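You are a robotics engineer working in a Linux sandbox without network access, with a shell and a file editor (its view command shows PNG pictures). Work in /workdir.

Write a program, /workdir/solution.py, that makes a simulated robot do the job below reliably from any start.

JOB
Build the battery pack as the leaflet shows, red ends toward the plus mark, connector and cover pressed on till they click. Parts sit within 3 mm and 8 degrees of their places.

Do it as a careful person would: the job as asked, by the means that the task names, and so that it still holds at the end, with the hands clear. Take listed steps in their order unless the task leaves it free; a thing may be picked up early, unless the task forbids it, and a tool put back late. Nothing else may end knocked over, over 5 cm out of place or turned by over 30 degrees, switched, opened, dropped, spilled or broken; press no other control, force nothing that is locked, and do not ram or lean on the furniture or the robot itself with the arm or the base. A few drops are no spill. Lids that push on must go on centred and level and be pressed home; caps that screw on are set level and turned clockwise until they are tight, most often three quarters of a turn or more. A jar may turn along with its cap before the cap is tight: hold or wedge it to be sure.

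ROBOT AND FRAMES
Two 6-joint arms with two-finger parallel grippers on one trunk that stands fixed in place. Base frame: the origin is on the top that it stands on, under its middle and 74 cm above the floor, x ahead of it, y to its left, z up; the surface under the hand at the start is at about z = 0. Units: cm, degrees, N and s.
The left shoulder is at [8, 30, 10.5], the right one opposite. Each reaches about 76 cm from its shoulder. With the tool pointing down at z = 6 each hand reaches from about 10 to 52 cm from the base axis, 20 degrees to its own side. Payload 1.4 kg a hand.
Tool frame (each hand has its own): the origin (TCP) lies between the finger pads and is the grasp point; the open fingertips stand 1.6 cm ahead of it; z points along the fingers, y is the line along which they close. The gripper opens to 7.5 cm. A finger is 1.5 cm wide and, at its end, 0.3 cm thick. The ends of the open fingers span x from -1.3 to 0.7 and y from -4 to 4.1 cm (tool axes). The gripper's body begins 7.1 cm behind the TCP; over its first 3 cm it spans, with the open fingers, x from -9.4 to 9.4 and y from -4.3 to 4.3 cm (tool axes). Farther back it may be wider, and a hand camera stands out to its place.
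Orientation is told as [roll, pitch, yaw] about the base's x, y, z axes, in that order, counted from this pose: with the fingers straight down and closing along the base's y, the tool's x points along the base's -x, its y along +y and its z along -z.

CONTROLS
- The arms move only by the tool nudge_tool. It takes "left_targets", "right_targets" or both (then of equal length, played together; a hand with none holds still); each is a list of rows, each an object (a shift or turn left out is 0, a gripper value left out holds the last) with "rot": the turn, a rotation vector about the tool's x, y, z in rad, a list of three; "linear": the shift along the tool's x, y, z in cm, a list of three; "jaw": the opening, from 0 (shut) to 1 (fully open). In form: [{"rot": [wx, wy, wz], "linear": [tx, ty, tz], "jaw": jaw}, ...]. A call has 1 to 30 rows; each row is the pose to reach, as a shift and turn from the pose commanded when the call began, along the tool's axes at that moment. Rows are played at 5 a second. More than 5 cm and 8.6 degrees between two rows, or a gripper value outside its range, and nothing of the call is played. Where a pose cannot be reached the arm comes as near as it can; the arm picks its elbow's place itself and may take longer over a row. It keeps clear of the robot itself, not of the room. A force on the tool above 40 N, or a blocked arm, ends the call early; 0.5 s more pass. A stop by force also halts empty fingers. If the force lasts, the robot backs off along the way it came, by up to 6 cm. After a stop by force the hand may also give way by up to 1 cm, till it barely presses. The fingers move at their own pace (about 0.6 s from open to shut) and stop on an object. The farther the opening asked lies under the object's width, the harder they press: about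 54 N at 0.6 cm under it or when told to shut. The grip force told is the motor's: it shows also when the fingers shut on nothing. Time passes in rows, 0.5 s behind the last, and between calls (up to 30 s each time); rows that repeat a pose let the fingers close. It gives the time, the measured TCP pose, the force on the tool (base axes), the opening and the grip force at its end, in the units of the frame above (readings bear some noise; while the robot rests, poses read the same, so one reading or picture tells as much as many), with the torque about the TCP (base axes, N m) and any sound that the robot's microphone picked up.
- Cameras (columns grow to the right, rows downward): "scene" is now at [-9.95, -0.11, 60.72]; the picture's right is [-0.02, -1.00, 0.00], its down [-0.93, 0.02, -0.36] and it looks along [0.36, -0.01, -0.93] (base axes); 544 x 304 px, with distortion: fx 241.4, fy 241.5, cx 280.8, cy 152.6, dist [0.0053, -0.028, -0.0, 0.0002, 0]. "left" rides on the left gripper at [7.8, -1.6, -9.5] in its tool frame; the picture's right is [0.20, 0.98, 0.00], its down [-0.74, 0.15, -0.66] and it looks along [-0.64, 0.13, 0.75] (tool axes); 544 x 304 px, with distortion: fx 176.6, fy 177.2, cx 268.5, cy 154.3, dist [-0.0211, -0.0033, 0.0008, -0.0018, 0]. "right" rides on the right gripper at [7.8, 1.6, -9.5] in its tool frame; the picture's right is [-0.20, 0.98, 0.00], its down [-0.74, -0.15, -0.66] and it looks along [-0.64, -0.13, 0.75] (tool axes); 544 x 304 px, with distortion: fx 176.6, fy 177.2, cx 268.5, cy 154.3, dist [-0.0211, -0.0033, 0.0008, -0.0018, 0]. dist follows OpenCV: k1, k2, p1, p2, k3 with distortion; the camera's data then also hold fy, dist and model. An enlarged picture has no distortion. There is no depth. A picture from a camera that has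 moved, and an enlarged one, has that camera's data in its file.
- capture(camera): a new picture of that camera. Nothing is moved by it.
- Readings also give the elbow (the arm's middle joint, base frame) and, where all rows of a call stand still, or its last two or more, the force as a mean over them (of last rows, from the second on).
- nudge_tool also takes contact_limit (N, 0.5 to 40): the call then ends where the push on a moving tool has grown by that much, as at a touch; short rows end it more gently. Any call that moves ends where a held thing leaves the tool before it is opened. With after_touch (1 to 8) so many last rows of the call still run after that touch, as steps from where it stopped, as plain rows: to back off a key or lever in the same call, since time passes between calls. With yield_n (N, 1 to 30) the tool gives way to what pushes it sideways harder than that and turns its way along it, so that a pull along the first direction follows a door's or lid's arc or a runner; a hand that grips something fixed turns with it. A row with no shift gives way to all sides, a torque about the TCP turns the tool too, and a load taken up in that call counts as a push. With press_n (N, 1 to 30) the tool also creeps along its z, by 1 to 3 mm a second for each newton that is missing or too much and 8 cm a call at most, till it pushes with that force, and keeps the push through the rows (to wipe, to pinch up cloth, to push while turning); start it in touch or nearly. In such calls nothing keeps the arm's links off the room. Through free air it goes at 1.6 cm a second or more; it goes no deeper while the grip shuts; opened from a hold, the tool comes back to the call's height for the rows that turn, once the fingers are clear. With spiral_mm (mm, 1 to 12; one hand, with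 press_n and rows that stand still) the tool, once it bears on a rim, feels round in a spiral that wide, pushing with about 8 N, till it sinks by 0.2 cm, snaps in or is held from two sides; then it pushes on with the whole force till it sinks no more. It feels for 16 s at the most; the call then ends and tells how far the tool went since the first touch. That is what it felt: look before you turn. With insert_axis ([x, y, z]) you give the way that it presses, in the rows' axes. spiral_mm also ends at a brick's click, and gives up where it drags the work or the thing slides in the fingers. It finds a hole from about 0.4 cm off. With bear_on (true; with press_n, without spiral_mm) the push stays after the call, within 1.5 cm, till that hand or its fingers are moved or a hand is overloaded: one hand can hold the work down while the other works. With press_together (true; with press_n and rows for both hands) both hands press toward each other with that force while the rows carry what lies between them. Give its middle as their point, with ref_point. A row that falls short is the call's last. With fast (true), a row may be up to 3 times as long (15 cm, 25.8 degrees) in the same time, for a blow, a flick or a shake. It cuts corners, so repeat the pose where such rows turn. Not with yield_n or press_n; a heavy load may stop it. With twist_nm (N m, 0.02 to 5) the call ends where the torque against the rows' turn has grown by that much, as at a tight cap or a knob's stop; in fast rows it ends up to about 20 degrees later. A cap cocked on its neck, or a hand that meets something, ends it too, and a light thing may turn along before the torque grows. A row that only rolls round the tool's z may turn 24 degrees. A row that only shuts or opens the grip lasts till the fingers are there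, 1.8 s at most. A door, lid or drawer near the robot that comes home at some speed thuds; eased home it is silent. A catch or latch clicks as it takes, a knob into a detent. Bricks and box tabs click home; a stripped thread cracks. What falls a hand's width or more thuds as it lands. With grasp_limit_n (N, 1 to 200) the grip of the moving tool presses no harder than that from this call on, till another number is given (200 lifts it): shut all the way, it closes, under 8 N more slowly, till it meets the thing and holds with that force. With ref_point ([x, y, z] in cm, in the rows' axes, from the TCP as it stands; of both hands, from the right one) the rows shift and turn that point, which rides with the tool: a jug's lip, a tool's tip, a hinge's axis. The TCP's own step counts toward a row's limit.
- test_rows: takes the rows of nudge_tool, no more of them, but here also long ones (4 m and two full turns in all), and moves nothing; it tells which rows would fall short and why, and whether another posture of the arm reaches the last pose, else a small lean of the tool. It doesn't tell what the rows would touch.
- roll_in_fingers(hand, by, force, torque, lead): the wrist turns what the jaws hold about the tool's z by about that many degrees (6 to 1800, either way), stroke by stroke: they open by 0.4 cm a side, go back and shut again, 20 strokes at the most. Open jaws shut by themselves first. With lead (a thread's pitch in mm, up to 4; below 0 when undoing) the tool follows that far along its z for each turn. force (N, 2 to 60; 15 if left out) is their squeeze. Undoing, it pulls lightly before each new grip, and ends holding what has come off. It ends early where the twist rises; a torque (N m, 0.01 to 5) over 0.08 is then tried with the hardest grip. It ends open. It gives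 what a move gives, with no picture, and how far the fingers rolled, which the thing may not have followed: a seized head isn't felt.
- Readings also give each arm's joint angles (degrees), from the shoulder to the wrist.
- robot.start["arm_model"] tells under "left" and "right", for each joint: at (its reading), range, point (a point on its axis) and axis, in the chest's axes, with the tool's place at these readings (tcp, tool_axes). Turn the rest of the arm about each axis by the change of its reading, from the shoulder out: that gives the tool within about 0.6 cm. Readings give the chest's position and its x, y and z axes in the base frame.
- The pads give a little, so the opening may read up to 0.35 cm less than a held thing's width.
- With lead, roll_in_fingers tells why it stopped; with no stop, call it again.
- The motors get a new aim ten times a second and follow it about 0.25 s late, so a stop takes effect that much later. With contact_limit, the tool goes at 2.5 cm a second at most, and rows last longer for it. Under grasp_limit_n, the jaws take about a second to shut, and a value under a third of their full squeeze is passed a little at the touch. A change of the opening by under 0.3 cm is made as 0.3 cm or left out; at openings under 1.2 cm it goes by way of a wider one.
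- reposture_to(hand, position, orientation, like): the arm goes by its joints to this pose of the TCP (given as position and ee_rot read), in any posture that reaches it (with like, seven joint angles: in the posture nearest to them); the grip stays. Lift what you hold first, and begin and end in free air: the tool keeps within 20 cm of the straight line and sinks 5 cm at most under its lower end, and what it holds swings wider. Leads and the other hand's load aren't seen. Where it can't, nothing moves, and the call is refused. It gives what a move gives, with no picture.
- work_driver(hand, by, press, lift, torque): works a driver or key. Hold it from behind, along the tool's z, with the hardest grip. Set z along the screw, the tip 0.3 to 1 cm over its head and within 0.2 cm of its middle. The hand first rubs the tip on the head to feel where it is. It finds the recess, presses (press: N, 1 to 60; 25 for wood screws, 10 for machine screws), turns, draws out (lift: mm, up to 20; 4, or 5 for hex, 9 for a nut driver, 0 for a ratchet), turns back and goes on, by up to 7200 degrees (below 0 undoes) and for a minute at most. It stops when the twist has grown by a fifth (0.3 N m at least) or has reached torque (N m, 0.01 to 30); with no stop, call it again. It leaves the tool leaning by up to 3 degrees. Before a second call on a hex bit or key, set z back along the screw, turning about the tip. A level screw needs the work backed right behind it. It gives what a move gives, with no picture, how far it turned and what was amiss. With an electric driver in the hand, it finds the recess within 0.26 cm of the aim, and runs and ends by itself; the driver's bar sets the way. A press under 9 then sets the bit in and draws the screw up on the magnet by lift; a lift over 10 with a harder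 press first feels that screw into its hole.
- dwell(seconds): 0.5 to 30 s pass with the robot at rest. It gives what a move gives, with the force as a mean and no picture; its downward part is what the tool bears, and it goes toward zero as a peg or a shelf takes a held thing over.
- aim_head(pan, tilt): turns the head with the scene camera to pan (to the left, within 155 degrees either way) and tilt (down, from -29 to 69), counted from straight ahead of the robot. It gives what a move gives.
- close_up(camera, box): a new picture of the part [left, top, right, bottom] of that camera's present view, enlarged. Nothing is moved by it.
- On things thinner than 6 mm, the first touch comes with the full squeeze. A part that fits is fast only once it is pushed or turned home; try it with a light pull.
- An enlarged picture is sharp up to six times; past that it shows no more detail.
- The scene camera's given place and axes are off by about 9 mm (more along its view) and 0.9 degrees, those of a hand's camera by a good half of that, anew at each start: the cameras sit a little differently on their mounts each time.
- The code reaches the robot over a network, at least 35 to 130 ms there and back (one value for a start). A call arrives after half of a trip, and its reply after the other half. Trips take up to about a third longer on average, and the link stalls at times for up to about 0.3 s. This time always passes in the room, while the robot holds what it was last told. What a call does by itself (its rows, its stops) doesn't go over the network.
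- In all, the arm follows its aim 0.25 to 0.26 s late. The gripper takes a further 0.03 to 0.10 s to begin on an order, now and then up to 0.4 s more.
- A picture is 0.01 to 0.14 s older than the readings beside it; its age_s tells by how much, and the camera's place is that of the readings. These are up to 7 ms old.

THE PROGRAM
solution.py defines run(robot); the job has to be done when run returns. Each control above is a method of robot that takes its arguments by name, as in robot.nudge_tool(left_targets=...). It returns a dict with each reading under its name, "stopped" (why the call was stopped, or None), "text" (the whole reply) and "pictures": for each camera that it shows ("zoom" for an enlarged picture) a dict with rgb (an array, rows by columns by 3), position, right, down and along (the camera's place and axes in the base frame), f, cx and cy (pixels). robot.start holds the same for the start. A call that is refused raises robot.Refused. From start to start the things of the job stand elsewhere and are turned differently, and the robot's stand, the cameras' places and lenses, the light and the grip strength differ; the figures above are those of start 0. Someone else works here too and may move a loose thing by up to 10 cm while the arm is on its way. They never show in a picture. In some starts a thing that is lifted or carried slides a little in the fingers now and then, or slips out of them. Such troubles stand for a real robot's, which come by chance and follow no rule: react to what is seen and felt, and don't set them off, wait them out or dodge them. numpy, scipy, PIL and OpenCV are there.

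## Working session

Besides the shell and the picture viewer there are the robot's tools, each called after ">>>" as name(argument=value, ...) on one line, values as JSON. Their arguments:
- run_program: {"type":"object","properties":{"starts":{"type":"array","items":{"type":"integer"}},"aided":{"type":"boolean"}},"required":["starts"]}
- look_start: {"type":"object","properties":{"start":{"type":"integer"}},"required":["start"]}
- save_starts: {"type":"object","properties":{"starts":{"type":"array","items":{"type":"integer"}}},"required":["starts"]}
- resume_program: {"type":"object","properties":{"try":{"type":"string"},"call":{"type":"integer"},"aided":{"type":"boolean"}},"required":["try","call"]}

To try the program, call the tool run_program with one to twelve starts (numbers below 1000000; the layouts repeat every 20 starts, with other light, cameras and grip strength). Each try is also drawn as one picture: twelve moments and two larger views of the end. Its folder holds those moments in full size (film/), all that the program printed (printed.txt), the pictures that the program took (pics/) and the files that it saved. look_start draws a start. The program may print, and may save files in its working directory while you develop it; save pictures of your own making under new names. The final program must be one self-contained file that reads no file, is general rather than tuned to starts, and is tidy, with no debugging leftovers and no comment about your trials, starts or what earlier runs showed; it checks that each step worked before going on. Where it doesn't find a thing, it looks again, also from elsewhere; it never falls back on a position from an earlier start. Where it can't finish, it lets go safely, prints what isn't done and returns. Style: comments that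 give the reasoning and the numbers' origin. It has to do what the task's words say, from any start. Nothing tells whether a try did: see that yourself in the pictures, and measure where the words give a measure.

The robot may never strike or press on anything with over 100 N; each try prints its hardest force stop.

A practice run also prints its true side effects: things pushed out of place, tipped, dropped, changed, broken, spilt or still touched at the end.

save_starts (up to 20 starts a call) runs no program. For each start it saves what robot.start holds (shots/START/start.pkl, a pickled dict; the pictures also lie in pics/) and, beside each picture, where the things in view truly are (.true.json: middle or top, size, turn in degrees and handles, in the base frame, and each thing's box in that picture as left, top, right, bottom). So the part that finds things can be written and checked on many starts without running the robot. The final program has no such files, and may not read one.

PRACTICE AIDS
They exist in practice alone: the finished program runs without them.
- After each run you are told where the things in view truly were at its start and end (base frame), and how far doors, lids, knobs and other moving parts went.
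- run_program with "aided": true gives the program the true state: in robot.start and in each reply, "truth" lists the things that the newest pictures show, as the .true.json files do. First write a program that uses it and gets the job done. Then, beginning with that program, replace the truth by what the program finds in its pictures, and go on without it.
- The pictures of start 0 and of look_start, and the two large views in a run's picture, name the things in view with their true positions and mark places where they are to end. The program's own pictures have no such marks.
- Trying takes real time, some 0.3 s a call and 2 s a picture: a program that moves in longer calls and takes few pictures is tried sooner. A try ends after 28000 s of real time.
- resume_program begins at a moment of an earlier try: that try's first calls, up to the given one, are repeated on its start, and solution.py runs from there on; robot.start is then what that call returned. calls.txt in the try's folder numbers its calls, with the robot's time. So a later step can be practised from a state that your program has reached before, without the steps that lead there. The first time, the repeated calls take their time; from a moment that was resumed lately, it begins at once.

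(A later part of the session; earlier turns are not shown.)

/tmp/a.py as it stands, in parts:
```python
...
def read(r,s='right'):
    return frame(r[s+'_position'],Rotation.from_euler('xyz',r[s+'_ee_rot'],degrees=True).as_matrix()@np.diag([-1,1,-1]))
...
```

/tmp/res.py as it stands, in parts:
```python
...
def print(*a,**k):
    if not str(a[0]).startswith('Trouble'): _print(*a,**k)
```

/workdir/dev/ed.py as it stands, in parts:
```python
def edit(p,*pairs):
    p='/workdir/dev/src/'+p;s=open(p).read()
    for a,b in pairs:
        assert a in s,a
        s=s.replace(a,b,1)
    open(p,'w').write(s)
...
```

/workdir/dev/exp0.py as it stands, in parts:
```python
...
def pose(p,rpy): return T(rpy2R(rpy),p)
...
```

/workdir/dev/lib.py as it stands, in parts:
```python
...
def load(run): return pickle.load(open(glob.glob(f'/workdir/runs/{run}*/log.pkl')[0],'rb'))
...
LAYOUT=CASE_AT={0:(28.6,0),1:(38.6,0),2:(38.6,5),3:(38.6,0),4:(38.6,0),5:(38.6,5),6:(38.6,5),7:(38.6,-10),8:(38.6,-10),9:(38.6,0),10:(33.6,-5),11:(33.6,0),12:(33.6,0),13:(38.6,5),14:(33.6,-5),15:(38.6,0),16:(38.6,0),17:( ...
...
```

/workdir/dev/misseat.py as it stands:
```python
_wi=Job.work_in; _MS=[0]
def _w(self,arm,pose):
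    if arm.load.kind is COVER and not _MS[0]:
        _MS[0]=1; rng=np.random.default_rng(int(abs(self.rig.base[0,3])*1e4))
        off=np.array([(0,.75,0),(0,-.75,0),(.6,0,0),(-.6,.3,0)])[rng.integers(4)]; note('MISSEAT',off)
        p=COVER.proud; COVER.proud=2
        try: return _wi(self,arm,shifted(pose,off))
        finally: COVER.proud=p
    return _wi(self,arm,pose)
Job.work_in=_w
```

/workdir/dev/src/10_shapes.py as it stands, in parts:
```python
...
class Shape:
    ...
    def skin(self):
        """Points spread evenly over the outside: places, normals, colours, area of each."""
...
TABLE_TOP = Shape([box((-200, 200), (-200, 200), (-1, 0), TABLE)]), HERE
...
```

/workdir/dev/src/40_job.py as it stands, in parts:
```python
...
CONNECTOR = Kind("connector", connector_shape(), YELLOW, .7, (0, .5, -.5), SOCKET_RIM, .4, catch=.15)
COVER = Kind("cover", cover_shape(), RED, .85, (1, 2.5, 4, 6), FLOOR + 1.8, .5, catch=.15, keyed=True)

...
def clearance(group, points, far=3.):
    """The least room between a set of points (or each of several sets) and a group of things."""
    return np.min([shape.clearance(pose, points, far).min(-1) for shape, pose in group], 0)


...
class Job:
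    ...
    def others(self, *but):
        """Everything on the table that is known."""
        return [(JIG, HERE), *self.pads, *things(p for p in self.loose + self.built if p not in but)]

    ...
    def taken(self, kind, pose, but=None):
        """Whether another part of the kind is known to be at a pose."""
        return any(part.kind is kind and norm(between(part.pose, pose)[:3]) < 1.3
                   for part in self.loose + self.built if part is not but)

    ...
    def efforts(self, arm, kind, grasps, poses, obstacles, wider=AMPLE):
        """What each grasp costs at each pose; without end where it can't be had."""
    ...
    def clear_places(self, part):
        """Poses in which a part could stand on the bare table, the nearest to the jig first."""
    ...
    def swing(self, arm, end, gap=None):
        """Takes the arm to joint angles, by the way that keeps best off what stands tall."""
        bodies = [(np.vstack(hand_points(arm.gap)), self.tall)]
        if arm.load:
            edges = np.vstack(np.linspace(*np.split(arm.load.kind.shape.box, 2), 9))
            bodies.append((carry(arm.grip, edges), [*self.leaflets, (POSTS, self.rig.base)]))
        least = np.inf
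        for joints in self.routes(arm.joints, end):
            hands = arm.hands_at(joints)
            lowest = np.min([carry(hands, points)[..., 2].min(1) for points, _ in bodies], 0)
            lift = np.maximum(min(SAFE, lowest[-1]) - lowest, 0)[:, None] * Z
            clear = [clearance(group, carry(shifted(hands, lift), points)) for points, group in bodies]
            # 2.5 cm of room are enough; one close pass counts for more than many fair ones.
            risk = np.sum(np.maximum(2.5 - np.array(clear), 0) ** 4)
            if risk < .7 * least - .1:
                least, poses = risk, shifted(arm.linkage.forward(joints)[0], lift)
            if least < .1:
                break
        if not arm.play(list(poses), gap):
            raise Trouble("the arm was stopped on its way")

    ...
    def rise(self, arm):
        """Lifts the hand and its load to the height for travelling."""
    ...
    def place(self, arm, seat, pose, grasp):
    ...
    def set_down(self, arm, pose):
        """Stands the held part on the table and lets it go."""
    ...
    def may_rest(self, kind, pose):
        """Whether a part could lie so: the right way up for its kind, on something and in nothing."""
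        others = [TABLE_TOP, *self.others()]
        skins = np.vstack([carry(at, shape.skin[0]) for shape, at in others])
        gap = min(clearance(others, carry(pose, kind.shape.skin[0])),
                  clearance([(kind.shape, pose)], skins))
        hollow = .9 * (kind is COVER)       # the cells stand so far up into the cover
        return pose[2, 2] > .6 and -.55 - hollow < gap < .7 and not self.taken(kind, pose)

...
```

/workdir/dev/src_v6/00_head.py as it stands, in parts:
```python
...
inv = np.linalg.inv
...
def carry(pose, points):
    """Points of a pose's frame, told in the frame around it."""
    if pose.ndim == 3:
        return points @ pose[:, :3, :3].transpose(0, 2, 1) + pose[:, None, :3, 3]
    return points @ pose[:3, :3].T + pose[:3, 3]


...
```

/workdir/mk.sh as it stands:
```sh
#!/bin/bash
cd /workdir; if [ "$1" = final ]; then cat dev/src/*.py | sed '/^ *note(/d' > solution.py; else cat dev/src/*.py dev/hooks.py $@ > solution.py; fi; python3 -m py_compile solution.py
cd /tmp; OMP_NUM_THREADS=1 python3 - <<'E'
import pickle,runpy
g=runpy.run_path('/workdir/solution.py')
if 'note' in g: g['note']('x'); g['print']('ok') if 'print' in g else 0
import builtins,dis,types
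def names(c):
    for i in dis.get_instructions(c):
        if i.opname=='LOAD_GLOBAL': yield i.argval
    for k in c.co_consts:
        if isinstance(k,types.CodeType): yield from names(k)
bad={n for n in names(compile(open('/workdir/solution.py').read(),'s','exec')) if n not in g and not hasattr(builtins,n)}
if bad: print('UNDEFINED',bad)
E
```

>>> run_program(starts=[5000,5002,5003,5004,5005,5006,5007,5008,5009,5010,5011,5012], aided=true)

```text
start 5000: the program ran to its end; ended at 774 s after 518 calls; force stops 0; side effects: pack cover is still touched; picture: runs/055_start5000/film.png
truly, at the start (base frame, cm): battery cell middle [15.9, 22.5, 1.5], turned 90.0 degrees; battery cell middle [15.9, 17.9, 1.5], turned 90.0 degrees; battery cell middle [15.9, 13.3, 1.5], turned 90.0 degrees; battery cell middle [15.9, 8.7, 1.5], turned 90.0 degrees; battery cell middle [15.9, 4.1, 1.5], turned 90.0 degrees; battery cell middle [15.4, -2.8, 1.4], turned 92.0 degrees; blue contact plate middle [15.9, -16.9, 1.4], turned -90.0 degrees; white contact plate middle [15.9, -22.1, 1.4], turned -90.0 degrees; red contact plate middle [15.9, -11.7, 1.4], turned -90.0 degrees; protection board middle [0.6, -16.3, 0.9], turned 78.0 degrees; battery connector middle [36.0, -4.7, 0.8], turned -18.0 degrees; battery cover middle [38.2, 11.1, 0.6], turned -87.0 degrees; lid hinge middle [28.9, 36.0, 1.4], turned 0.0 degrees; lid hinge middle [28.9, 41.0, 1.4], turned 0.0 degrees; flat battery middle [37.4, 46.0, 1.3], turned -90.0 degrees; coin cell middle [21.4, 33.0, 1.0], turned -90.0 degrees
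truly, at the end (base frame, cm): battery cell middle [26.9, 7.2, 2.1], turned 0.0 degrees; battery cell middle [29.1, 7.1, 2.1], turned 180.0 degrees; battery cell middle [28.9, -7.1, 2.1], turned 180.0 degrees; battery cell middle [29.1, 0.0, 2.1], turned 0.0 degrees; battery cell middle [26.7, 0.0, 2.1], turned 0.0 degrees; battery cell middle [26.8, -7.1, 2.1], turned -180.0 degrees; blue contact plate middle [28.0, 10.7, 2.1], turned 90.0 degrees; battery connector middle [28.3, -12.3, 2.0], turned -91.0 degrees; battery cover middle [29.7, -0.2, 7.5], turned -90.0 degrees; leaflet middle [54.3, 1.2, 13.3], turned -88.0 degrees; lid hinge middle [28.9, 36.0, 1.4], turned 0.0 degrees; lid hinge middle [28.9, 41.0, 1.4], turned 0.0 degrees; memory stick middle [14.6, 39.8, 1.0], turned -90.0 degrees; radio card middle [21.4, 45.0, 1.0], turned -90.0 degrees; flat battery middle [37.4, 46.0, 1.3], turned -90.0 degrees; speaker middle [28.9, 47.3, 1.4], turned -90.0 degrees
Trouble: the cover doesn't sit in its seat.
Trouble: a pose is out of reach.
Trouble: a pose is out of reach.
Trouble: a pose is out of reach.
Trouble: a pose is out of reach.
Trouble: a pose is out of reach.
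Trouble: a pose is out of reach.
Trouble: a pose is out of reach.
Trouble: a pose is out of reach.
Trouble: a pose is out of reach.
Trouble: a pose is out of reach.
Trouble: a pose is out of reach.
Trouble: a pose is out of reach.
Trouble: a pose is out of reach.
Trouble: a pose is out of reach.
Trouble: a pose is out of reach.
Trouble: a pose is out of reach.
Trouble: a pose is out of reach.
Trouble: a pose is out of reach.
Trouble: a pose is out of reach.
Not done: the hands aren't clear.
Not done: cover

start 5002: the program ran to its end; ended at 874 s after 622 calls; force stops 0; side effects: none; picture: runs/055_start5002/film.png
truly, at the start (base frame, cm): battery cell middle [25.9, 27.5, 1.5], turned 90.0 degrees; battery cell middle [25.9, 22.9, 1.5], turned 90.0 degrees; battery cell middle [25.9, 18.3, 1.5], turned 90.0 degrees; battery cell middle [25.9, 13.7, 1.5], turned 90.0 degrees; battery cell middle [25.9, 9.1, 1.5], turned 90.0 degrees; battery cell middle [26.2, 2.2, 1.4], turned 90.0 degrees; blue contact plate middle [25.9, -11.9, 1.4], turned -90.0 degrees; white contact plate middle [25.9, -17.1, 1.4], turned -90.0 degrees; red contact plate middle [25.9, -6.7, 1.4], turned -90.0 degrees; protection board middle [37.7, -15.1, 0.9], turned 0.0 degrees; battery connector middle [51.6, -5.5, 0.8], turned -139.0 degrees; battery cover middle [48.5, 14.1, 0.6], turned -82.0 degrees; lid hinge middle [38.9, 41.0, 1.4], turned 0.0 degrees; coin cell middle [31.4, 38.0, 1.0], turned -90.0 degrees; port board middle [31.4, 43.5, 1.3], turned -90.0 degrees; lid hinge middle [38.9, 46.0, 1.4], turned 0.0 degrees
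truly, at the end (base frame, cm): battery cell middle [38.9, 4.9, 2.1], turned 0.0 degrees; battery cell middle [39.0, 12.0, 2.1], turned 180.0 degrees; battery cell middle [36.9, 12.0, 2.1], turned 180.0 degrees; battery connector middle [38.3, -7.3, 2.0], turned 90.0 degrees; battery cover middle [38.3, 5.0, 2.8], turned -90.0 degrees; memory stick middle [24.6, 55.0, 1.0], turned -90.0 degrees; memory stick middle [24.6, 44.8, 1.0], turned -90.0 degrees; radio card middle [31.4, 50.0, 1.0], turned -90.0 degrees; processor middle [31.4, 56.8, 1.0], turned 0.0 degrees; port board middle [31.4, 43.5, 1.3], turned -90.0 degrees; coin cell middle [31.4, 38.0, 1.0], turned -90.0 degrees; speaker middle [38.9, 52.3, 1.4], turned -90.0 degrees; speaker middle [38.9, 57.5, 1.4], turned -90.0 degrees; lid hinge middle [38.9, 46.0, 1.4], turned 0.0 degrees; lid hinge middle [38.9, 41.0, 1.4], turned 0.0 degrees; flat battery middle [47.4, 51.0, 1.3], turned -90.0 degrees
Trouble: the cover doesn't sit in its seat.
The pack is built.

start 5003: the program ran to its end; ended at 924 s after 683 calls; force stops 0; side effects: none; picture: runs/055_start5003/film.png
truly, at the start (base frame, cm): battery cell middle [25.9, 22.5, 1.5], turned 90.0 degrees; battery cell middle [25.9, 17.9, 1.5], turned 90.0 degrees; battery cell middle [25.9, 13.3, 1.5], turned 90.0 degrees; battery cell middle [25.9, 8.7, 1.5], turned 90.0 degrees; battery cell middle [25.9, 4.1, 1.5], turned 90.0 degrees; battery cell middle [25.9, -0.5, 1.5], turned 90.0 degrees; blue contact plate middle [25.9, -16.9, 1.4], turned -90.0 degrees; white contact plate middle [25.9, -6.5, 1.4], turned -90.0 degrees; white contact plate middle [25.9, -22.1, 1.4], turned -90.0 degrees; red contact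 plate middle [25.9, -11.7, 1.4], turned -90.0 degrees; protection board middle [36.6, -27.7, 0.9], turned -44.0 degrees; battery connector middle [35.3, -18.3, 0.8], turned 131.0 degrees; battery cover middle [47.6, 3.3, 0.6], turned -91.0 degrees; lid hinge middle [38.9, 36.0, 1.4], turned 0.0 degrees; coin cell middle [31.4, 33.0, 1.0], turned -90.0 degrees; lid hinge middle [38.9, 41.0, 1.4], turned 0.0 degrees
truly, at the end (base frame, cm): battery connector middle [38.3, -12.3, 2.0], turned 90.0 degrees; battery cover middle [38.3, 0.0, 2.8], turned -90.0 degrees; memory stick middle [24.6, 50.0, 1.0], turned -90.0 degrees; memory stick middle [24.6, 39.8, 1.0], turned -90.0 degrees; processor middle [31.4, 51.8, 1.0], turned 0.0 degrees; radio card middle [31.4, 45.0, 1.0], turned -90.0 degrees; port board middle [31.4, 38.5, 1.3], turned -90.0 degrees; speaker middle [38.9, 52.5, 1.4], turned -90.0 degrees; speaker middle [38.9, 47.3, 1.4], turned -90.0 degrees; coin cell middle [31.4, 33.0, 1.0], turned -90.0 degrees; lid hinge middle [38.9, 41.0, 1.4], turned 0.0 degrees; lid hinge middle [38.9, 36.0, 1.4], turned 0.0 degrees; flat battery middle [47.4, 46.0, 1.3], turned -90.0 degrees
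Trouble: the cover doesn't sit in its seat.
The pack is built.

start 5004: the program ran to its end; ended at 790 s after 570 calls; force stops 0; side effects: none; picture: runs/055_start5004/film.png
truly, at the start (base frame, cm): battery cell middle [25.9, 22.5, 1.5], turned 90.0 degrees; battery cell middle [25.9, 17.9, 1.5], turned 90.0 degrees; battery cell middle [25.9, 13.3, 1.5], turned 90.0 degrees; battery cell middle [25.9, 8.7, 1.5], turned 90.0 degrees; battery cell middle [25.9, 4.1, 1.5], turned 90.0 degrees; battery cell middle [26.0, -2.7, 1.4], turned 91.0 degrees; blue contact plate middle [25.9, -16.9, 1.4], turned -90.0 degrees; white contact plate middle [25.9, -22.1, 1.4], turned -90.0 degrees; protection board middle [30.1, -30.4, 0.9], turned -137.0 degrees; battery connector middle [43.8, -20.3, 0.8], turned 152.0 degrees; battery cover middle [47.7, 15.3, 0.6], turned -85.0 degrees; lid hinge middle [38.9, 36.0, 1.4], turned 0.0 degrees; coin cell middle [31.4, 33.0, 1.0], turned -90.0 degrees; lid hinge middle [38.9, 41.0, 1.4], turned 0.0 degrees; port board middle [31.4, 38.5, 1.3], turned -90.0 degrees; speaker middle [38.9, 47.3, 1.4], turned -90.0 degrees
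truly, at the end (base frame, cm): battery connector middle [38.3, -12.3, 2.0], turned 90.0 degrees; battery cover middle [38.3, 0.0, 2.8], turned -90.0 degrees; memory stick middle [24.6, 50.0, 1.0], turned -90.0 degrees; memory stick middle [24.6, 39.8, 1.0], turned -90.0 degrees; processor middle [31.4, 51.8, 1.0], turned 0.0 degrees; radio card middle [31.4, 45.0, 1.0], turned -90.0 degrees; port board middle [31.4, 38.5, 1.3], turned -90.0 degrees; speaker middle [38.9, 52.5, 1.4], turned -90.0 degrees; speaker middle [38.9, 47.3, 1.4], turned -90.0 degrees; coin cell middle [31.4, 33.0, 1.0], turned -90.0 degrees; lid hinge middle [38.9, 41.0, 1.4], turned 0.0 degrees; lid hinge middle [38.9, 36.0, 1.4], turned 0.0 degrees; flat battery middle [47.4, 46.0, 1.3], turned -90.0 degrees
Trouble: the cover doesn't sit in its seat.
The pack is built.

start 5005: the program ran to its end; ended at 773 s after 563 calls; force stops 0; side effects: none; picture: runs/055_start5005/film.png
truly, at the start (base frame, cm): battery cell middle [25.9, 27.5, 1.5], turned 90.0 degrees; battery cell middle [25.9, 22.9, 1.5], turned 90.0 degrees; battery cell middle [25.9, 18.3, 1.5], turned 90.0 degrees; battery cell middle [25.9, 13.7, 1.5], turned 90.0 degrees; battery cell middle [25.9, 9.1, 1.5], turned 90.0 degrees; battery cell middle [25.5, 4.5, 1.5], turned 90.0 degrees; blue contact plate middle [25.9, -11.9, 1.4], turned -90.0 degrees; white contact plate middle [25.9, -1.5, 1.4], turned -90.0 degrees; white contact plate middle [25.9, -17.1, 1.4], turned -90.0 degrees; red contact plate middle [25.9, -6.7, 1.4], turned -90.0 degrees; protection board middle [42.7, -18.4, 0.9], turned 102.0 degrees; battery connector middle [35.9, -18.4, 0.8], turned -87.0 degrees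; battery cover middle [47.6, 18.2, 0.6], turned -85.0 degrees; lid hinge middle [38.9, 41.0, 1.4], turned 0.0 degrees; coin cell middle [31.4, 38.0, 1.0], turned -90.0 degrees; port board middle [31.4, 43.5, 1.3], turned -90.0 degrees
truly, at the end (base frame, cm): battery connector middle [38.3, -7.3, 2.0], turned -91.0 degrees; battery cover middle [38.3, 5.0, 2.8], turned -90.0 degrees; memory stick middle [24.6, 55.0, 1.0], turned -90.0 degrees; memory stick middle [24.6, 44.8, 1.0], turned -90.0 degrees; radio card middle [31.4, 50.0, 1.0], turned -90.0 degrees; processor middle [31.4, 56.8, 1.0], turned 0.0 degrees; port board middle [31.4, 43.5, 1.3], turned -90.0 degrees; coin cell middle [31.4, 38.0, 1.0], turned -90.0 degrees; speaker middle [38.9, 52.3, 1.4], turned -90.0 degrees; lid hinge middle [38.9, 46.0, 1.4], turned 0.0 degrees; speaker middle [38.9, 57.5, 1.4], turned -90.0 degrees; lid hinge middle [38.9, 41.0, 1.4], turned 0.0 degrees; flat battery middle [47.4, 51.0, 1.3], turned -90.0 degrees
Trouble: the cover doesn't sit in its seat.
The pack is built.

start 5006: the program ran to its end; ended at 851 s after 620 calls; force stops 0; side effects: none; picture: runs/055_start5006/film.png
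truly, at the start (base frame, cm): battery cell middle [25.9, 27.5, 1.5], turned 90.0 degrees; battery cell middle [25.9, 22.9, 1.5], turned 90.0 degrees; battery cell middle [25.9, 18.3, 1.5], turned 90.0 degrees; battery cell middle [25.9, 13.7, 1.5], turned 90.0 degrees; battery cell middle [25.9, 9.1, 1.5], turned 90.0 degrees; battery cell middle [25.9, 4.5, 1.5], turned 90.0 degrees; blue contact plate middle [25.9, -11.9, 1.4], turned -90.0 degrees; white contact plate middle [25.9, -17.1, 1.4], turned -90.0 degrees; red contact plate middle [25.9, -6.7, 1.4], turned -90.0 degrees; protection board middle [42.8, -21.6, 0.9], turned -32.0 degrees; battery connector middle [32.9, -23.0, 0.8], turned -138.0 degrees; battery cover middle [47.7, 19.5, 0.6], turned -81.0 degrees; lid hinge middle [38.9, 41.0, 1.4], turned 0.0 degrees; coin cell middle [31.4, 38.0, 1.0], turned -90.0 degrees; port board middle [31.4, 43.5, 1.3], turned -90.0 degrees; lid hinge middle [38.9, 46.0, 1.4], turned 0.0 degrees
truly, at the end (base frame, cm): battery connector middle [38.3, -7.3, 2.0], turned -90.0 degrees; battery cover middle [38.3, 5.0, 2.8], turned -90.0 degrees; memory stick middle [24.6, 55.0, 1.0], turned -90.0 degrees; memory stick middle [24.6, 44.8, 1.0], turned -90.0 degrees; radio card middle [31.4, 50.0, 1.0], turned -90.0 degrees; processor middle [31.4, 56.8, 1.0], turned 0.0 degrees; port board middle [31.4, 43.5, 1.3], turned -90.0 degrees; coin cell middle [31.4, 38.0, 1.0], turned -90.0 degrees; speaker middle [38.9, 52.3, 1.4], turned -90.0 degrees; speaker middle [38.9, 57.5, 1.4], turned -90.0 degrees; lid hinge middle [38.9, 46.0, 1.4], turned 0.0 degrees; lid hinge middle [38.9, 41.0, 1.4], turned 0.0 degrees; flat battery middle [47.4, 51.0, 1.3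], turned -90.0 degrees
Trouble: the cover doesn't sit in its seat.
The pack is built.

start 5007: the program ran to its end; ended at 646 s after 480 calls; force stops 0; side effects: none; picture: runs/055_start5007/film.png
truly, at the start (base frame, cm): battery cell middle [25.9, 12.5, 1.5], turned 90.0 degrees; battery cell middle [25.9, 7.9, 1.5], turned 90.0 degrees; battery cell middle [25.9, 3.3, 1.5], turned 90.0 degrees; battery cell middle [25.9, -1.3, 1.5], turned 90.0 degrees; battery cell middle [25.9, -5.9, 1.5], turned 90.0 degrees; battery cell middle [25.9, -10.5, 1.5], turned 90.0 degrees; blue contact plate middle [25.9, -26.9, 1.4], turned -90.0 degrees; white contact plate middle [25.9, -16.5, 1.4], turned -90.0 degrees; white contact plate middle [25.9, -32.1, 1.4], turned -90.0 degrees; red contact plate middle [25.9, -21.7, 1.4], turned -90.0 degrees; protection board middle [40.0, -38.7, 0.9], turned 41.0 degrees; battery connector middle [17.6, -11.9, 0.8], turned -51.0 degrees; battery cover middle [46.9, 5.7, 0.6], turned -80.0 degrees; lid hinge middle [38.9, 31.0, 1.4], turned 0.0 degrees; lid hinge middle [38.9, 26.0, 1.4], turned 0.0 degrees; speaker middle [38.9, 37.3, 1.4], turned -90.0 degrees
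truly, at the end (base frame, cm): battery connector middle [38.3, -22.3, 2.0], turned -91.0 degrees; battery cover middle [38.3, -10.0, 2.8], turned -90.0 degrees; memory stick middle [24.6, 40.0, 1.0], turned -90.0 degrees; processor middle [31.4, 41.8, 1.0], turned 0.0 degrees; radio card middle [31.4, 35.0, 1.0], turned -90.0 degrees; memory stick middle [24.6, 29.8, 1.0], turned -90.0 degrees; speaker middle [38.9, 42.5, 1.4], turned -90.0 degrees; speaker middle [38.9, 37.3, 1.4], turned -90.0 degrees; port board middle [31.4, 28.5, 1.3], turned -90.0 degrees; lid hinge middle [38.9, 31.0, 1.4], turned 0.0 degrees; coin cell middle [31.4, 23.0, 1.0], turned -90.0 degrees; lid hinge middle [38.9, 26.0, 1.4], turned 0.0 degrees; flat battery middle [47.4, 36.0, 1.3], turned -90.0 degrees
The pack is built.

start 5008: the program ran to its end; ended at 781 s after 555 calls; force stops 0; side effects: none; picture: runs/055_start5008/film.png
truly, at the start (base frame, cm): battery cell middle [25.9, 12.5, 1.5], turned 90.0 degrees; battery cell middle [25.9, 7.9, 1.5], turned 90.0 degrees; battery cell middle [25.9, 3.3, 1.5], turned 90.0 degrees; battery cell middle [25.9, -1.3, 1.5], turned 90.0 degrees; battery cell middle [25.9, -5.9, 1.5], turned 90.0 degrees; battery cell middle [25.9, -10.5, 1.5], turned 90.0 degrees; blue contact plate middle [25.9, -26.9, 1.4], turned -90.0 degrees; white contact plate middle [25.9, -16.5, 1.4], turned -90.0 degrees; white contact plate middle [25.9, -32.1, 1.4], turned -90.0 degrees; red contact plate middle [25.9, -21.7, 1.4], turned -90.0 degrees; protection board middle [31.6, -39.7, 0.9], turned 166.0 degrees; battery connector middle [51.6, -22.3, 0.8], turned -7.0 degrees; battery cover middle [48.0, -5.2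, 0.6], turned 82.0 degrees; lid hinge middle [38.9, 31.0, 1.4], turned 0.0 degrees; lid hinge middle [38.9, 26.0, 1.4], turned 0.0 degrees; speaker middle [38.9, 37.3, 1.4], turned -90.0 degrees
truly, at the end (base frame, cm): battery connector middle [38.3, -22.3, 2.0], turned 89.0 degrees; battery cover middle [38.3, -10.0, 2.8], turned -90.0 degrees; memory stick middle [24.6, 40.0, 1.0], turned -90.0 degrees; processor middle [31.4, 41.8, 1.0], turned 0.0 degrees; radio card middle [31.4, 35.0, 1.0], turned -90.0 degrees; memory stick middle [24.6, 29.8, 1.0], turned -90.0 degrees; speaker middle [38.9, 42.5, 1.4], turned -90.0 degrees; speaker middle [38.9, 37.3, 1.4], turned -90.0 degrees; port board middle [31.4, 28.5, 1.3], turned -90.0 degrees; lid hinge middle [38.9, 31.0, 1.4], turned 0.0 degrees; coin cell middle [31.4, 23.0, 1.0], turned -90.0 degrees; lid hinge middle [38.9, 26.0, 1.4], turned 0.0 degrees; flat battery middle [47.4, 36.0, 1.3], turned -90.0 degrees
Trouble: the cover doesn't sit in its seat.
The pack is built.

start 5009: the program ran to its end; ended at 752 s after 533 calls; force stops 0; side effects: none; picture: runs/055_start5009/film.png
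truly, at the start (base frame, cm): battery cell middle [25.9, 22.5, 1.5], turned 90.0 degrees; battery cell middle [25.9, 17.9, 1.5], turned 90.0 degrees; battery cell middle [25.9, 13.3, 1.5], turned 90.0 degrees; battery cell middle [25.9, 8.7, 1.5], turned 90.0 degrees; battery cell middle [25.9, 4.1, 1.5], turned 90.0 degrees; battery cell middle [26.1, -2.3, 1.4], turned 95.0 degrees; blue contact plate middle [25.9, -16.9, 1.4], turned -90.0 degrees; white contact plate middle [25.9, -6.5, 1.4], turned -90.0 degrees; white contact plate middle [25.9, -22.1, 1.4], turned -90.0 degrees; red contact plate middle [25.9, -11.7, 1.4], turned -90.0 degrees; protection board middle [31.4, -34.9, 0.9], turned -164.0 degrees; battery connector middle [22.3, -29.6, 0.8], turned 121.0 degrees; battery cover middle [48.5, 12.8, 0.6], turned -85.0 degrees; lid hinge middle [38.9, 36.0, 1.4], turned 0.0 degrees; coin cell middle [31.4, 33.0, 1.0], turned -90.0 degrees; lid hinge middle [38.9, 41.0, 1.4], turned 0.0 degrees
truly, at the end (base frame, cm): battery connector middle [38.3, -12.3, 2.0], turned 90.0 degrees; battery cover middle [38.3, 0.0, 2.8], turned -90.0 degrees; memory stick middle [24.6, 50.0, 1.0], turned -90.0 degrees; memory stick middle [24.6, 39.8, 1.0], turned -90.0 degrees; processor middle [31.4, 51.8, 1.0], turned 0.0 degrees; radio card middle [31.4, 45.0, 1.0], turned -90.0 degrees; port board middle [31.4, 38.5, 1.3], turned -90.0 degrees; speaker middle [38.9, 52.5, 1.4], turned -90.0 degrees; speaker middle [38.9, 47.3, 1.4], turned -90.0 degrees; coin cell middle [31.4, 33.0, 1.0], turned -90.0 degrees; lid hinge middle [38.9, 41.0, 1.4], turned 0.0 degrees; lid hinge middle [38.9, 36.0, 1.4], turned 0.0 degrees; flat battery middle [47.4,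 46.0, 1.3], turned -90.0 degrees
Trouble: the cover doesn't sit in its seat.
The pack is built.

start 5010: the program ran to its end; ended at 760 s after 543 calls; force stops 0; side effects: none; picture: runs/055_start5010/film.png
truly, at the start (base frame, cm): battery cell middle [20.9, 17.5, 1.5], turned 90.0 degrees; battery cell middle [20.9, 12.9, 1.5], turned 90.0 degrees; battery cell middle [21.3, 8.3, 1.5], turned 90.0 degrees; battery cell middle [20.9, 3.7, 1.5], turned 90.0 degrees; battery cell middle [20.9, -0.9, 1.5], turned 90.0 degrees; battery cell middle [20.9, -5.5, 1.5], turned 90.0 degrees; blue contact plate middle [20.9, -21.9, 1.4], turned -90.0 degrees; white contact plate middle [20.9, -11.5, 1.4], turned -90.0 degrees; white contact plate middle [20.9, -27.1, 1.4], turned -90.0 degrees; red contact plate middle [20.9, -16.7, 1.4], turned -90.0 degrees; protection board middle [34.1, -25.4, 0.9], turned 1.0 degrees; battery connector middle [26.9, -33.5, 0.8], turned -146.0 degrees; battery cover middle [42.2, 6.8, 0.6], turned -86.0 degrees; lid hinge middle [33.9, 31.0, 1.4], turned 0.0 degrees; lid hinge middle [33.9, 36.0, 1.4], turned 0.0 degrees; flat battery middle [42.4, 41.0, 1.3], turned -90.0 degrees
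truly, at the end (base frame, cm): battery connector middle [33.3, -17.3, 2.0], turned -90.0 degrees; battery cover middle [33.3, -5.0, 2.8], turned -90.0 degrees; memory stick middle [19.6, 45.0, 1.0], turned -90.0 degrees; processor middle [26.4, 46.8, 1.0], turned 0.0 degrees; radio card middle [26.4, 40.0, 1.0], turned -90.0 degrees; memory stick middle [19.6, 34.8, 1.0], turned -90.0 degrees; speaker middle [33.9, 47.5, 1.4], turned -90.0 degrees; speaker middle [33.9, 42.3, 1.4], turned -90.0 degrees; port board middle [26.4, 33.5, 1.3], turned -90.0 degrees; lid hinge middle [33.9, 36.0, 1.4], turned 0.0 degrees; coin cell middle [26.4, 28.0, 1.0], turned -90.0 degrees; lid hinge middle [33.9, 31.0, 1.4], turned 0.0 degrees; flat battery middle [42.4, 41.0, 1.3], turned -90.0 degrees
Trouble: the cover doesn't sit in its seat.
The pack is built.

start 5011: the program ran to its end; ended at 752 s after 528 calls; force stops 0; side effects: none; picture: runs/055_start5011/film.png
truly, at the start (base frame, cm): battery cell middle [20.9, 22.5, 1.5], turned 90.0 degrees; battery cell middle [20.9, 17.9, 1.5], turned 90.0 degrees; battery cell middle [20.9, 13.3, 1.5], turned 90.0 degrees; battery cell middle [20.9, 8.7, 1.5], turned 90.0 degrees; battery cell middle [20.9, 4.1, 1.5], turned 90.0 degrees; battery cell middle [20.9, -0.5, 1.5], turned 90.0 degrees; blue contact plate middle [20.9, -16.9, 1.4], turned -90.0 degrees; white contact plate middle [20.9, -6.5, 1.4], turned -90.0 degrees; white contact plate middle [20.9, -22.1, 1.4], turned -90.0 degrees; red contact plate middle [20.9, -11.7, 1.4], turned -90.0 degrees; protection board middle [36.1, -25.2, 0.9], turned -128.0 degrees; battery connector middle [27.6, -33.5, 0.8], turned -140.0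 degrees; battery cover middle [42.9, 9.9, 0.6], turned -93.0 degrees; lid hinge middle [33.9, 36.0, 1.4], turned 0.0 degrees; lid hinge middle [33.9, 41.0, 1.4], turned 0.0 degrees; coin cell middle [26.4, 33.0, 1.0], turned -90.0 degrees
truly, at the end (base frame, cm): battery connector middle [33.3, -12.3, 2.0], turned -90.0 degrees; battery cover middle [33.3, 0.0, 2.8], turned -90.0 degrees; memory stick middle [19.6, 50.0, 1.0], turned -90.0 degrees; processor middle [26.4, 51.8, 1.0], turned 0.0 degrees; radio card middle [26.4, 45.0, 1.0], turned -90.0 degrees; memory stick middle [19.6, 39.8, 1.0], turned -90.0 degrees; port board middle [26.4, 38.5, 1.3], turned -90.0 degrees; speaker middle [33.9, 52.5, 1.4], turned -90.0 degrees; speaker middle [33.9, 47.3, 1.4], turned -90.0 degrees; lid hinge middle [33.9, 41.0, 1.4], turned 0.0 degrees; coin cell middle [26.4, 33.0, 1.0], turned -90.0 degrees; lid hinge middle [33.9, 36.0, 1.4], turned 0.0 degrees; flat battery middle [42.4, 46.0, 1.3], turned -90.0 degrees
Trouble: the cover doesn't sit in its seat.
The pack is built.

start 5012: the program ran to its end; ended at 733 s after 548 calls; force stops 0; side effects: none; picture: runs/055_start5012/film.png
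truly, at the start (base frame, cm): battery cell middle [20.9, 22.5, 1.5], turned 90.0 degrees; battery cell middle [20.9, 17.9, 1.5], turned 90.0 degrees; battery cell middle [20.9, 13.3, 1.5], turned 90.0 degrees; battery cell middle [20.8, 8.7, 1.5], turned 90.0 degrees; battery cell middle [20.9, 4.1, 1.5], turned 90.0 degrees; battery cell middle [20.9, -0.5, 1.5], turned 90.0 degrees; blue contact plate middle [20.9, -16.9, 1.4], turned -90.0 degrees; white contact plate middle [20.9, -6.5, 1.4], turned -90.0 degrees; white contact plate middle [20.9, -22.1, 1.4], turned -90.0 degrees; red contact plate middle [20.9, -11.7, 1.4], turned -90.0 degrees; protection board middle [33.4, -23.6, 0.9], turned 29.0 degrees; battery connector middle [8.2, 2.0, 0.8], turned 35.0 degrees; battery cover middle [43.9, 9.0, 0.6], turned -90.0 degrees; lid hinge middle [33.9, 36.0, 1.4], turned 0.0 degrees; lid hinge middle [33.9, 41.0, 1.4], turned 0.0 degrees; coin cell middle [26.4, 33.0, 1.0], turned -90.0 degrees
truly, at the end (base frame, cm): battery connector middle [33.3, -12.3, 2.0], turned -90.0 degrees; battery cover middle [33.3, 0.0, 2.8], turned -90.0 degrees; memory stick middle [19.6, 50.0, 1.0], turned -90.0 degrees; processor middle [26.4, 51.8, 1.0], turned 0.0 degrees; memory stick middle [19.6, 39.8, 1.0], turned -90.0 degrees; radio card middle [26.4, 45.0, 1.0], turned -90.0 degrees; port board middle [26.4, 38.5, 1.3], turned -90.0 degrees; speaker middle [33.9, 52.5, 1.4], turned -90.0 degrees; speaker middle [33.9, 47.3, 1.4], turned -90.0 degrees; lid hinge middle [33.9, 41.0, 1.4], turned 0.0 degrees; coin cell middle [26.4, 33.0, 1.0], turned -90.0 degrees; lid hinge middle [33.9, 36.0, 1.4], turned 0.0 degrees; flat battery middle [42.4, 46.0,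 1.3], turned -90.0 degrees
Trouble: the cover doesn't sit in its seat.
The pack is built.
```

```bash
cd /workdir && awk '/MISSEAT/{f=1} f' runs/055_start5000/notes.txt | grep -E "located|fetch|TROUBLE|set_down" | head -5 | cut -c1-170; python3 - <<'E'
exec(open('/workdir/dev/ed.py').read())
edit('40_job.py',
('''            if arm.load:
                places = np.array([*self.clear_places(arm.load), arm.load.home])
                cost = self.efforts(arm, arm.load.kind, inv(arm.grip)[None], places, self.others())
                cost[-1] = 10
                self.set_down(arm, places[cost.argmin()])
''','''            if not (part := arm.load):
                continue
            places = np.array([*self.clear_places(part), part.home])
            cost = self.efforts(arm, part.kind, inv(arm.grip)[None], places, self.others())
            if part.kind is COVER and np.isinf(cost.min()):     # it has no room but on the pack
                self.place(arm, self.open[0], self.open[0].pose, inv(arm.grip))
                self.rise(arm)
            else:
                cost[-1] = 10       # its old place is the second choice
                self.set_down(arm, places[cost.argmin()])
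'''),
)
E
grep -h "^\[[0-9]*\] left\|seated cover" runs/055_start50*/notes.txt >/dev/null; python3 - <<'E'
import glob,re,numpy as np
for f in sorted(glob.glob('/workdir/runs/055_start*/notes.txt')):
    L=open(f).read().split('\n'); i=[k for k,l in enumerate(L) if re.search(r'place \w+ cover',l)]
    if len(i)>1: print(f[-14:-10],[re.sub(r'\s+',' ',l.split('] ',1)[1])[:48] for l in L[i[-1]:] if '] left' in l or '] seated cover' in l], [re.search(r'grasp \[\s*(\S+)',l).group(1) for l in L if re.search(r'plan \w+ cover',l)])
E
./mk.sh
```

```text
[488]    located [(0.51, True, 1.4, 2.9, 1.8), (0.46, True, 1.3, -1.1, 1.8), (0.44, True, 1.2, 3.1, 2.1), (0.41, True, 1.2, -0.9, 2.1)]
[488]    fetch left 1.2 [2.8  0.   1.35] [ 0.  0. -1.] 2.6 [1.35 2.9  1.77] [ 0.18 -0.01  0.98]
[496] TROUBLE the cover doesn't sit in its seat
[497] set_down left t=698
[497] TROUBLE a pose is out of reach
5002 ['left [ 0.09 -0.13 0.77 -0.25 -0.63 -0.31] 0 0', 'left [ 0.05 -0.13 0.34 -0.7 -0.07 0.03] 0 0', 'seated cover [ 0. -0.15 0.17 0.08 -0. -0. ] 0.89'] ['-1.52', '-1.52', '-6.3']
5003 ['left [ 0. -0.03 0.25 0.26 -0.32 0.13] 0 0', 'seated cover [ 0.01 0.07 0.16 -0.05 -0. 0.11] 0.'] ['-1.73', '1.52']
5004 ['left [ 0.02 0.03 0.43 0.91 -0.81 -0.28] 0 0', 'seated cover [ 0. 0.11 0.14 0. -0. -0.06] 1.0'] ['-1.3', '1.52']
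5005 ['left [ 0.02 0.03 0.31 0.61 -0.54 0.11] 0 0', 'seated cover [ 0.02 0.1 0.18 -0.12 -0. 0.17] 1.0'] ['-1.3', '1.52']
5006 ['left [-0.01 -0.03 0.36 0.73 -0.6 -0.08] 0 0', 'seated cover [ 0. 0.09 0.15 0.01 0. -0.01] 1.0'] ['-1.3', '1.52']
5008 ['left [ 0.07 -0.08 0.32 0.3 -0.33 0.06] 0 0', 'seated cover [ 0.03 -0.05 0.24 -0.17 0.02 0.21] '] ['-3.02', '-3.23', '-1.07', '6.3']
5009 ['left [-0.01 0.04 0.4 0.79 -0.53 0.04] 0 0', 'seated cover [ 0. 0.09 0.15 0.01 -0. 0. ] 0.99'] ['-1.52', '1.52']
5010 ['left [ 0.09 0.06 0.15 -0.03 -0.29 0.38] 0 0', 'seated cover [0.01 0.02 0.22 0.08 0.01 0.04] 1.0'] ['-1.3', '-6.3']
5011 ['left [-0.06 -0.03 0.18 -0.04 -0.03 -0.39] 0 0', 'seated cover [ 0.03 0.15 0.35 0.4 0.02 -0.26] 0.'] ['-1.3', '-6.3']
5012 ['left [ 0.08 0.03 0.2 -0.15 -0.25 0.11] 0 0', 'seated cover [-0. -0.04 0.18 -0.11 0. -0.04] 0.8'] ['-1.52', '-6.3']
```

```bash
cd /workdir && python3 - <<'E'
exec(open('/workdir/dev/ed.py').read())
edit('40_job.py',
('''        others = [TABLE_TOP, *self.others()]
        skins = np.vstack([carry(at, shape.skin[0]) for shape, at in others])
        gap = min(clearance(others, carry(pose, kind.shape.skin[0])),
                  clearance([(kind.shape, pose)], skins))
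        hollow = .9 * (kind is COVER)       # the cells stand so far up into the cover
        return pose[2, 2] > .6 and -.55 - hollow < gap < .7 and not self.taken(kind, pose)''',
'''        def gap(*but):
            others = [TABLE_TOP, *self.others(*but)]
            skins = np.vstack([carry(at, shape.skin[0]) for shape, at in others])
            return min(clearance(others, carry(pose, kind.shape.skin[0])),
                       clearance([(kind.shape, pose)], skins))

        inside = self.built if kind is COVER else []        # the cover is hollow
        return pose[2, 2] > .6 and gap() < .7 and gap(*inside) > -.55 and not self.taken(kind, pose)'''),
)
E
cat > dev/coverbias.py <<'E'
exec(open('/workdir/dev/lib.py').read())
rows=[]
for r in sorted(sum((glob.glob(f'/workdir/runs/{a}_start*') for a in sys.argv[1:]),[])):
    s=int(r.split('start')[1]);C=pickle.load(open(r+'/calls.pkl','rb'));cx,cy=LAYOUT[s%20];last=None
    for i,c in enumerate(C[:-1]):
        if c[0]=='close_up' and C[i+1][0]=='nudge_tool' and C[i+1][2].get('est') and C[i+1][2]['est'][0][0]=='cover' and c[2].get('est'):
            tr=[t for t in c[2].get('truth',[]) if 'cover' in t['name']]
            if not tr: continue
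            t=np.array(tr[0]['centre'])-(cx-.3,cy,0)
            if abs(t[1])>1.2 or abs(t[0])>1 or t[2]>4.6: continue
            # the look's result shows in the next call's grip; the hand is taken from the fit
            rows.append((r[-13:],i+1,t))
out=[]
for name,n,t in rows:
    F=pickle.load(open(glob.glob('/workdir/runs/*'+name)[0]+'/fits.pkl','rb')) if not out or out[-1][0]!=name else F
    f=[f for f in F if f['n']==n and f['shape']=='cover']
    if f: f=f[-1];side=np.sign(f['view'][1,3]-f['pose'][1,3]);e=f['pose'][:3,3]-t;out.append((name,side,abs(f['view'][1,3]-f['pose'][1,3]),*e,f['q']))
A=np.array([o[1:] for o in out])
for side in (1,-1):
  for lo,hi in((0,11),(11,20)):
    a=A[(A[:,0]==side)&(A[:,1]>lo)&(A[:,1]<=hi)]
    if len(a): print('camera at',side,(lo,hi),len(a),'est-true',a[:,2:5].mean(0).round(2),'sd',a[:,2:5].std(0).round(2),'q',a[:,5].mean().round(2))
E
python3 dev/coverbias.py 055; echo; python3 dev/coverbias.py 051 052 053
```

```text
camera at 1 (0, 11) 9 est-true [ 0.04 -0.07 -0.  ] sd [0.03 0.07 0.11] q 0.93
camera at 1 (11, 20) 8 est-true [ 0.05 -0.01  0.  ] sd [0.03 0.05 0.1 ] q 0.82
camera at -1 (0, 11) 5 est-true [ 0.11 -0.01  0.08] sd [0.03 0.05 0.06] q 0.94
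camera at -1 (11, 20) 1 est-true [ 0.09 -0.02  0.1 ] sd [0. 0. 0.] q 0.74

camera at 1 (0, 11) 33 est-true [ 0.05 -0.13  0.01] sd [0.03 0.27 0.07] q 0.88
camera at 1 (11, 20) 5 est-true [ 0.04 -0.11 -0.05] sd [0.03 0.1  0.09] q 0.91
camera at -1 (0, 11) 2 est-true [0.1  0.02 0.01] sd [0. 0. 0.] q 0.92
```

```bash
cd /workdir && sed -i 's/FLOOR + 1.8, .5, catch=.15, keyed/FLOOR + 1.8, .6, catch=.15, keyed/' dev/src/40_job.py && sed 's/and not _MS\[0\]:/and not _MS[0] and self.rig.base[0,3]>-31:/' dev/misseat.py > /tmp/ms0.py && ./mk.sh /tmp/ms0.py
```

```text
(no output)
```

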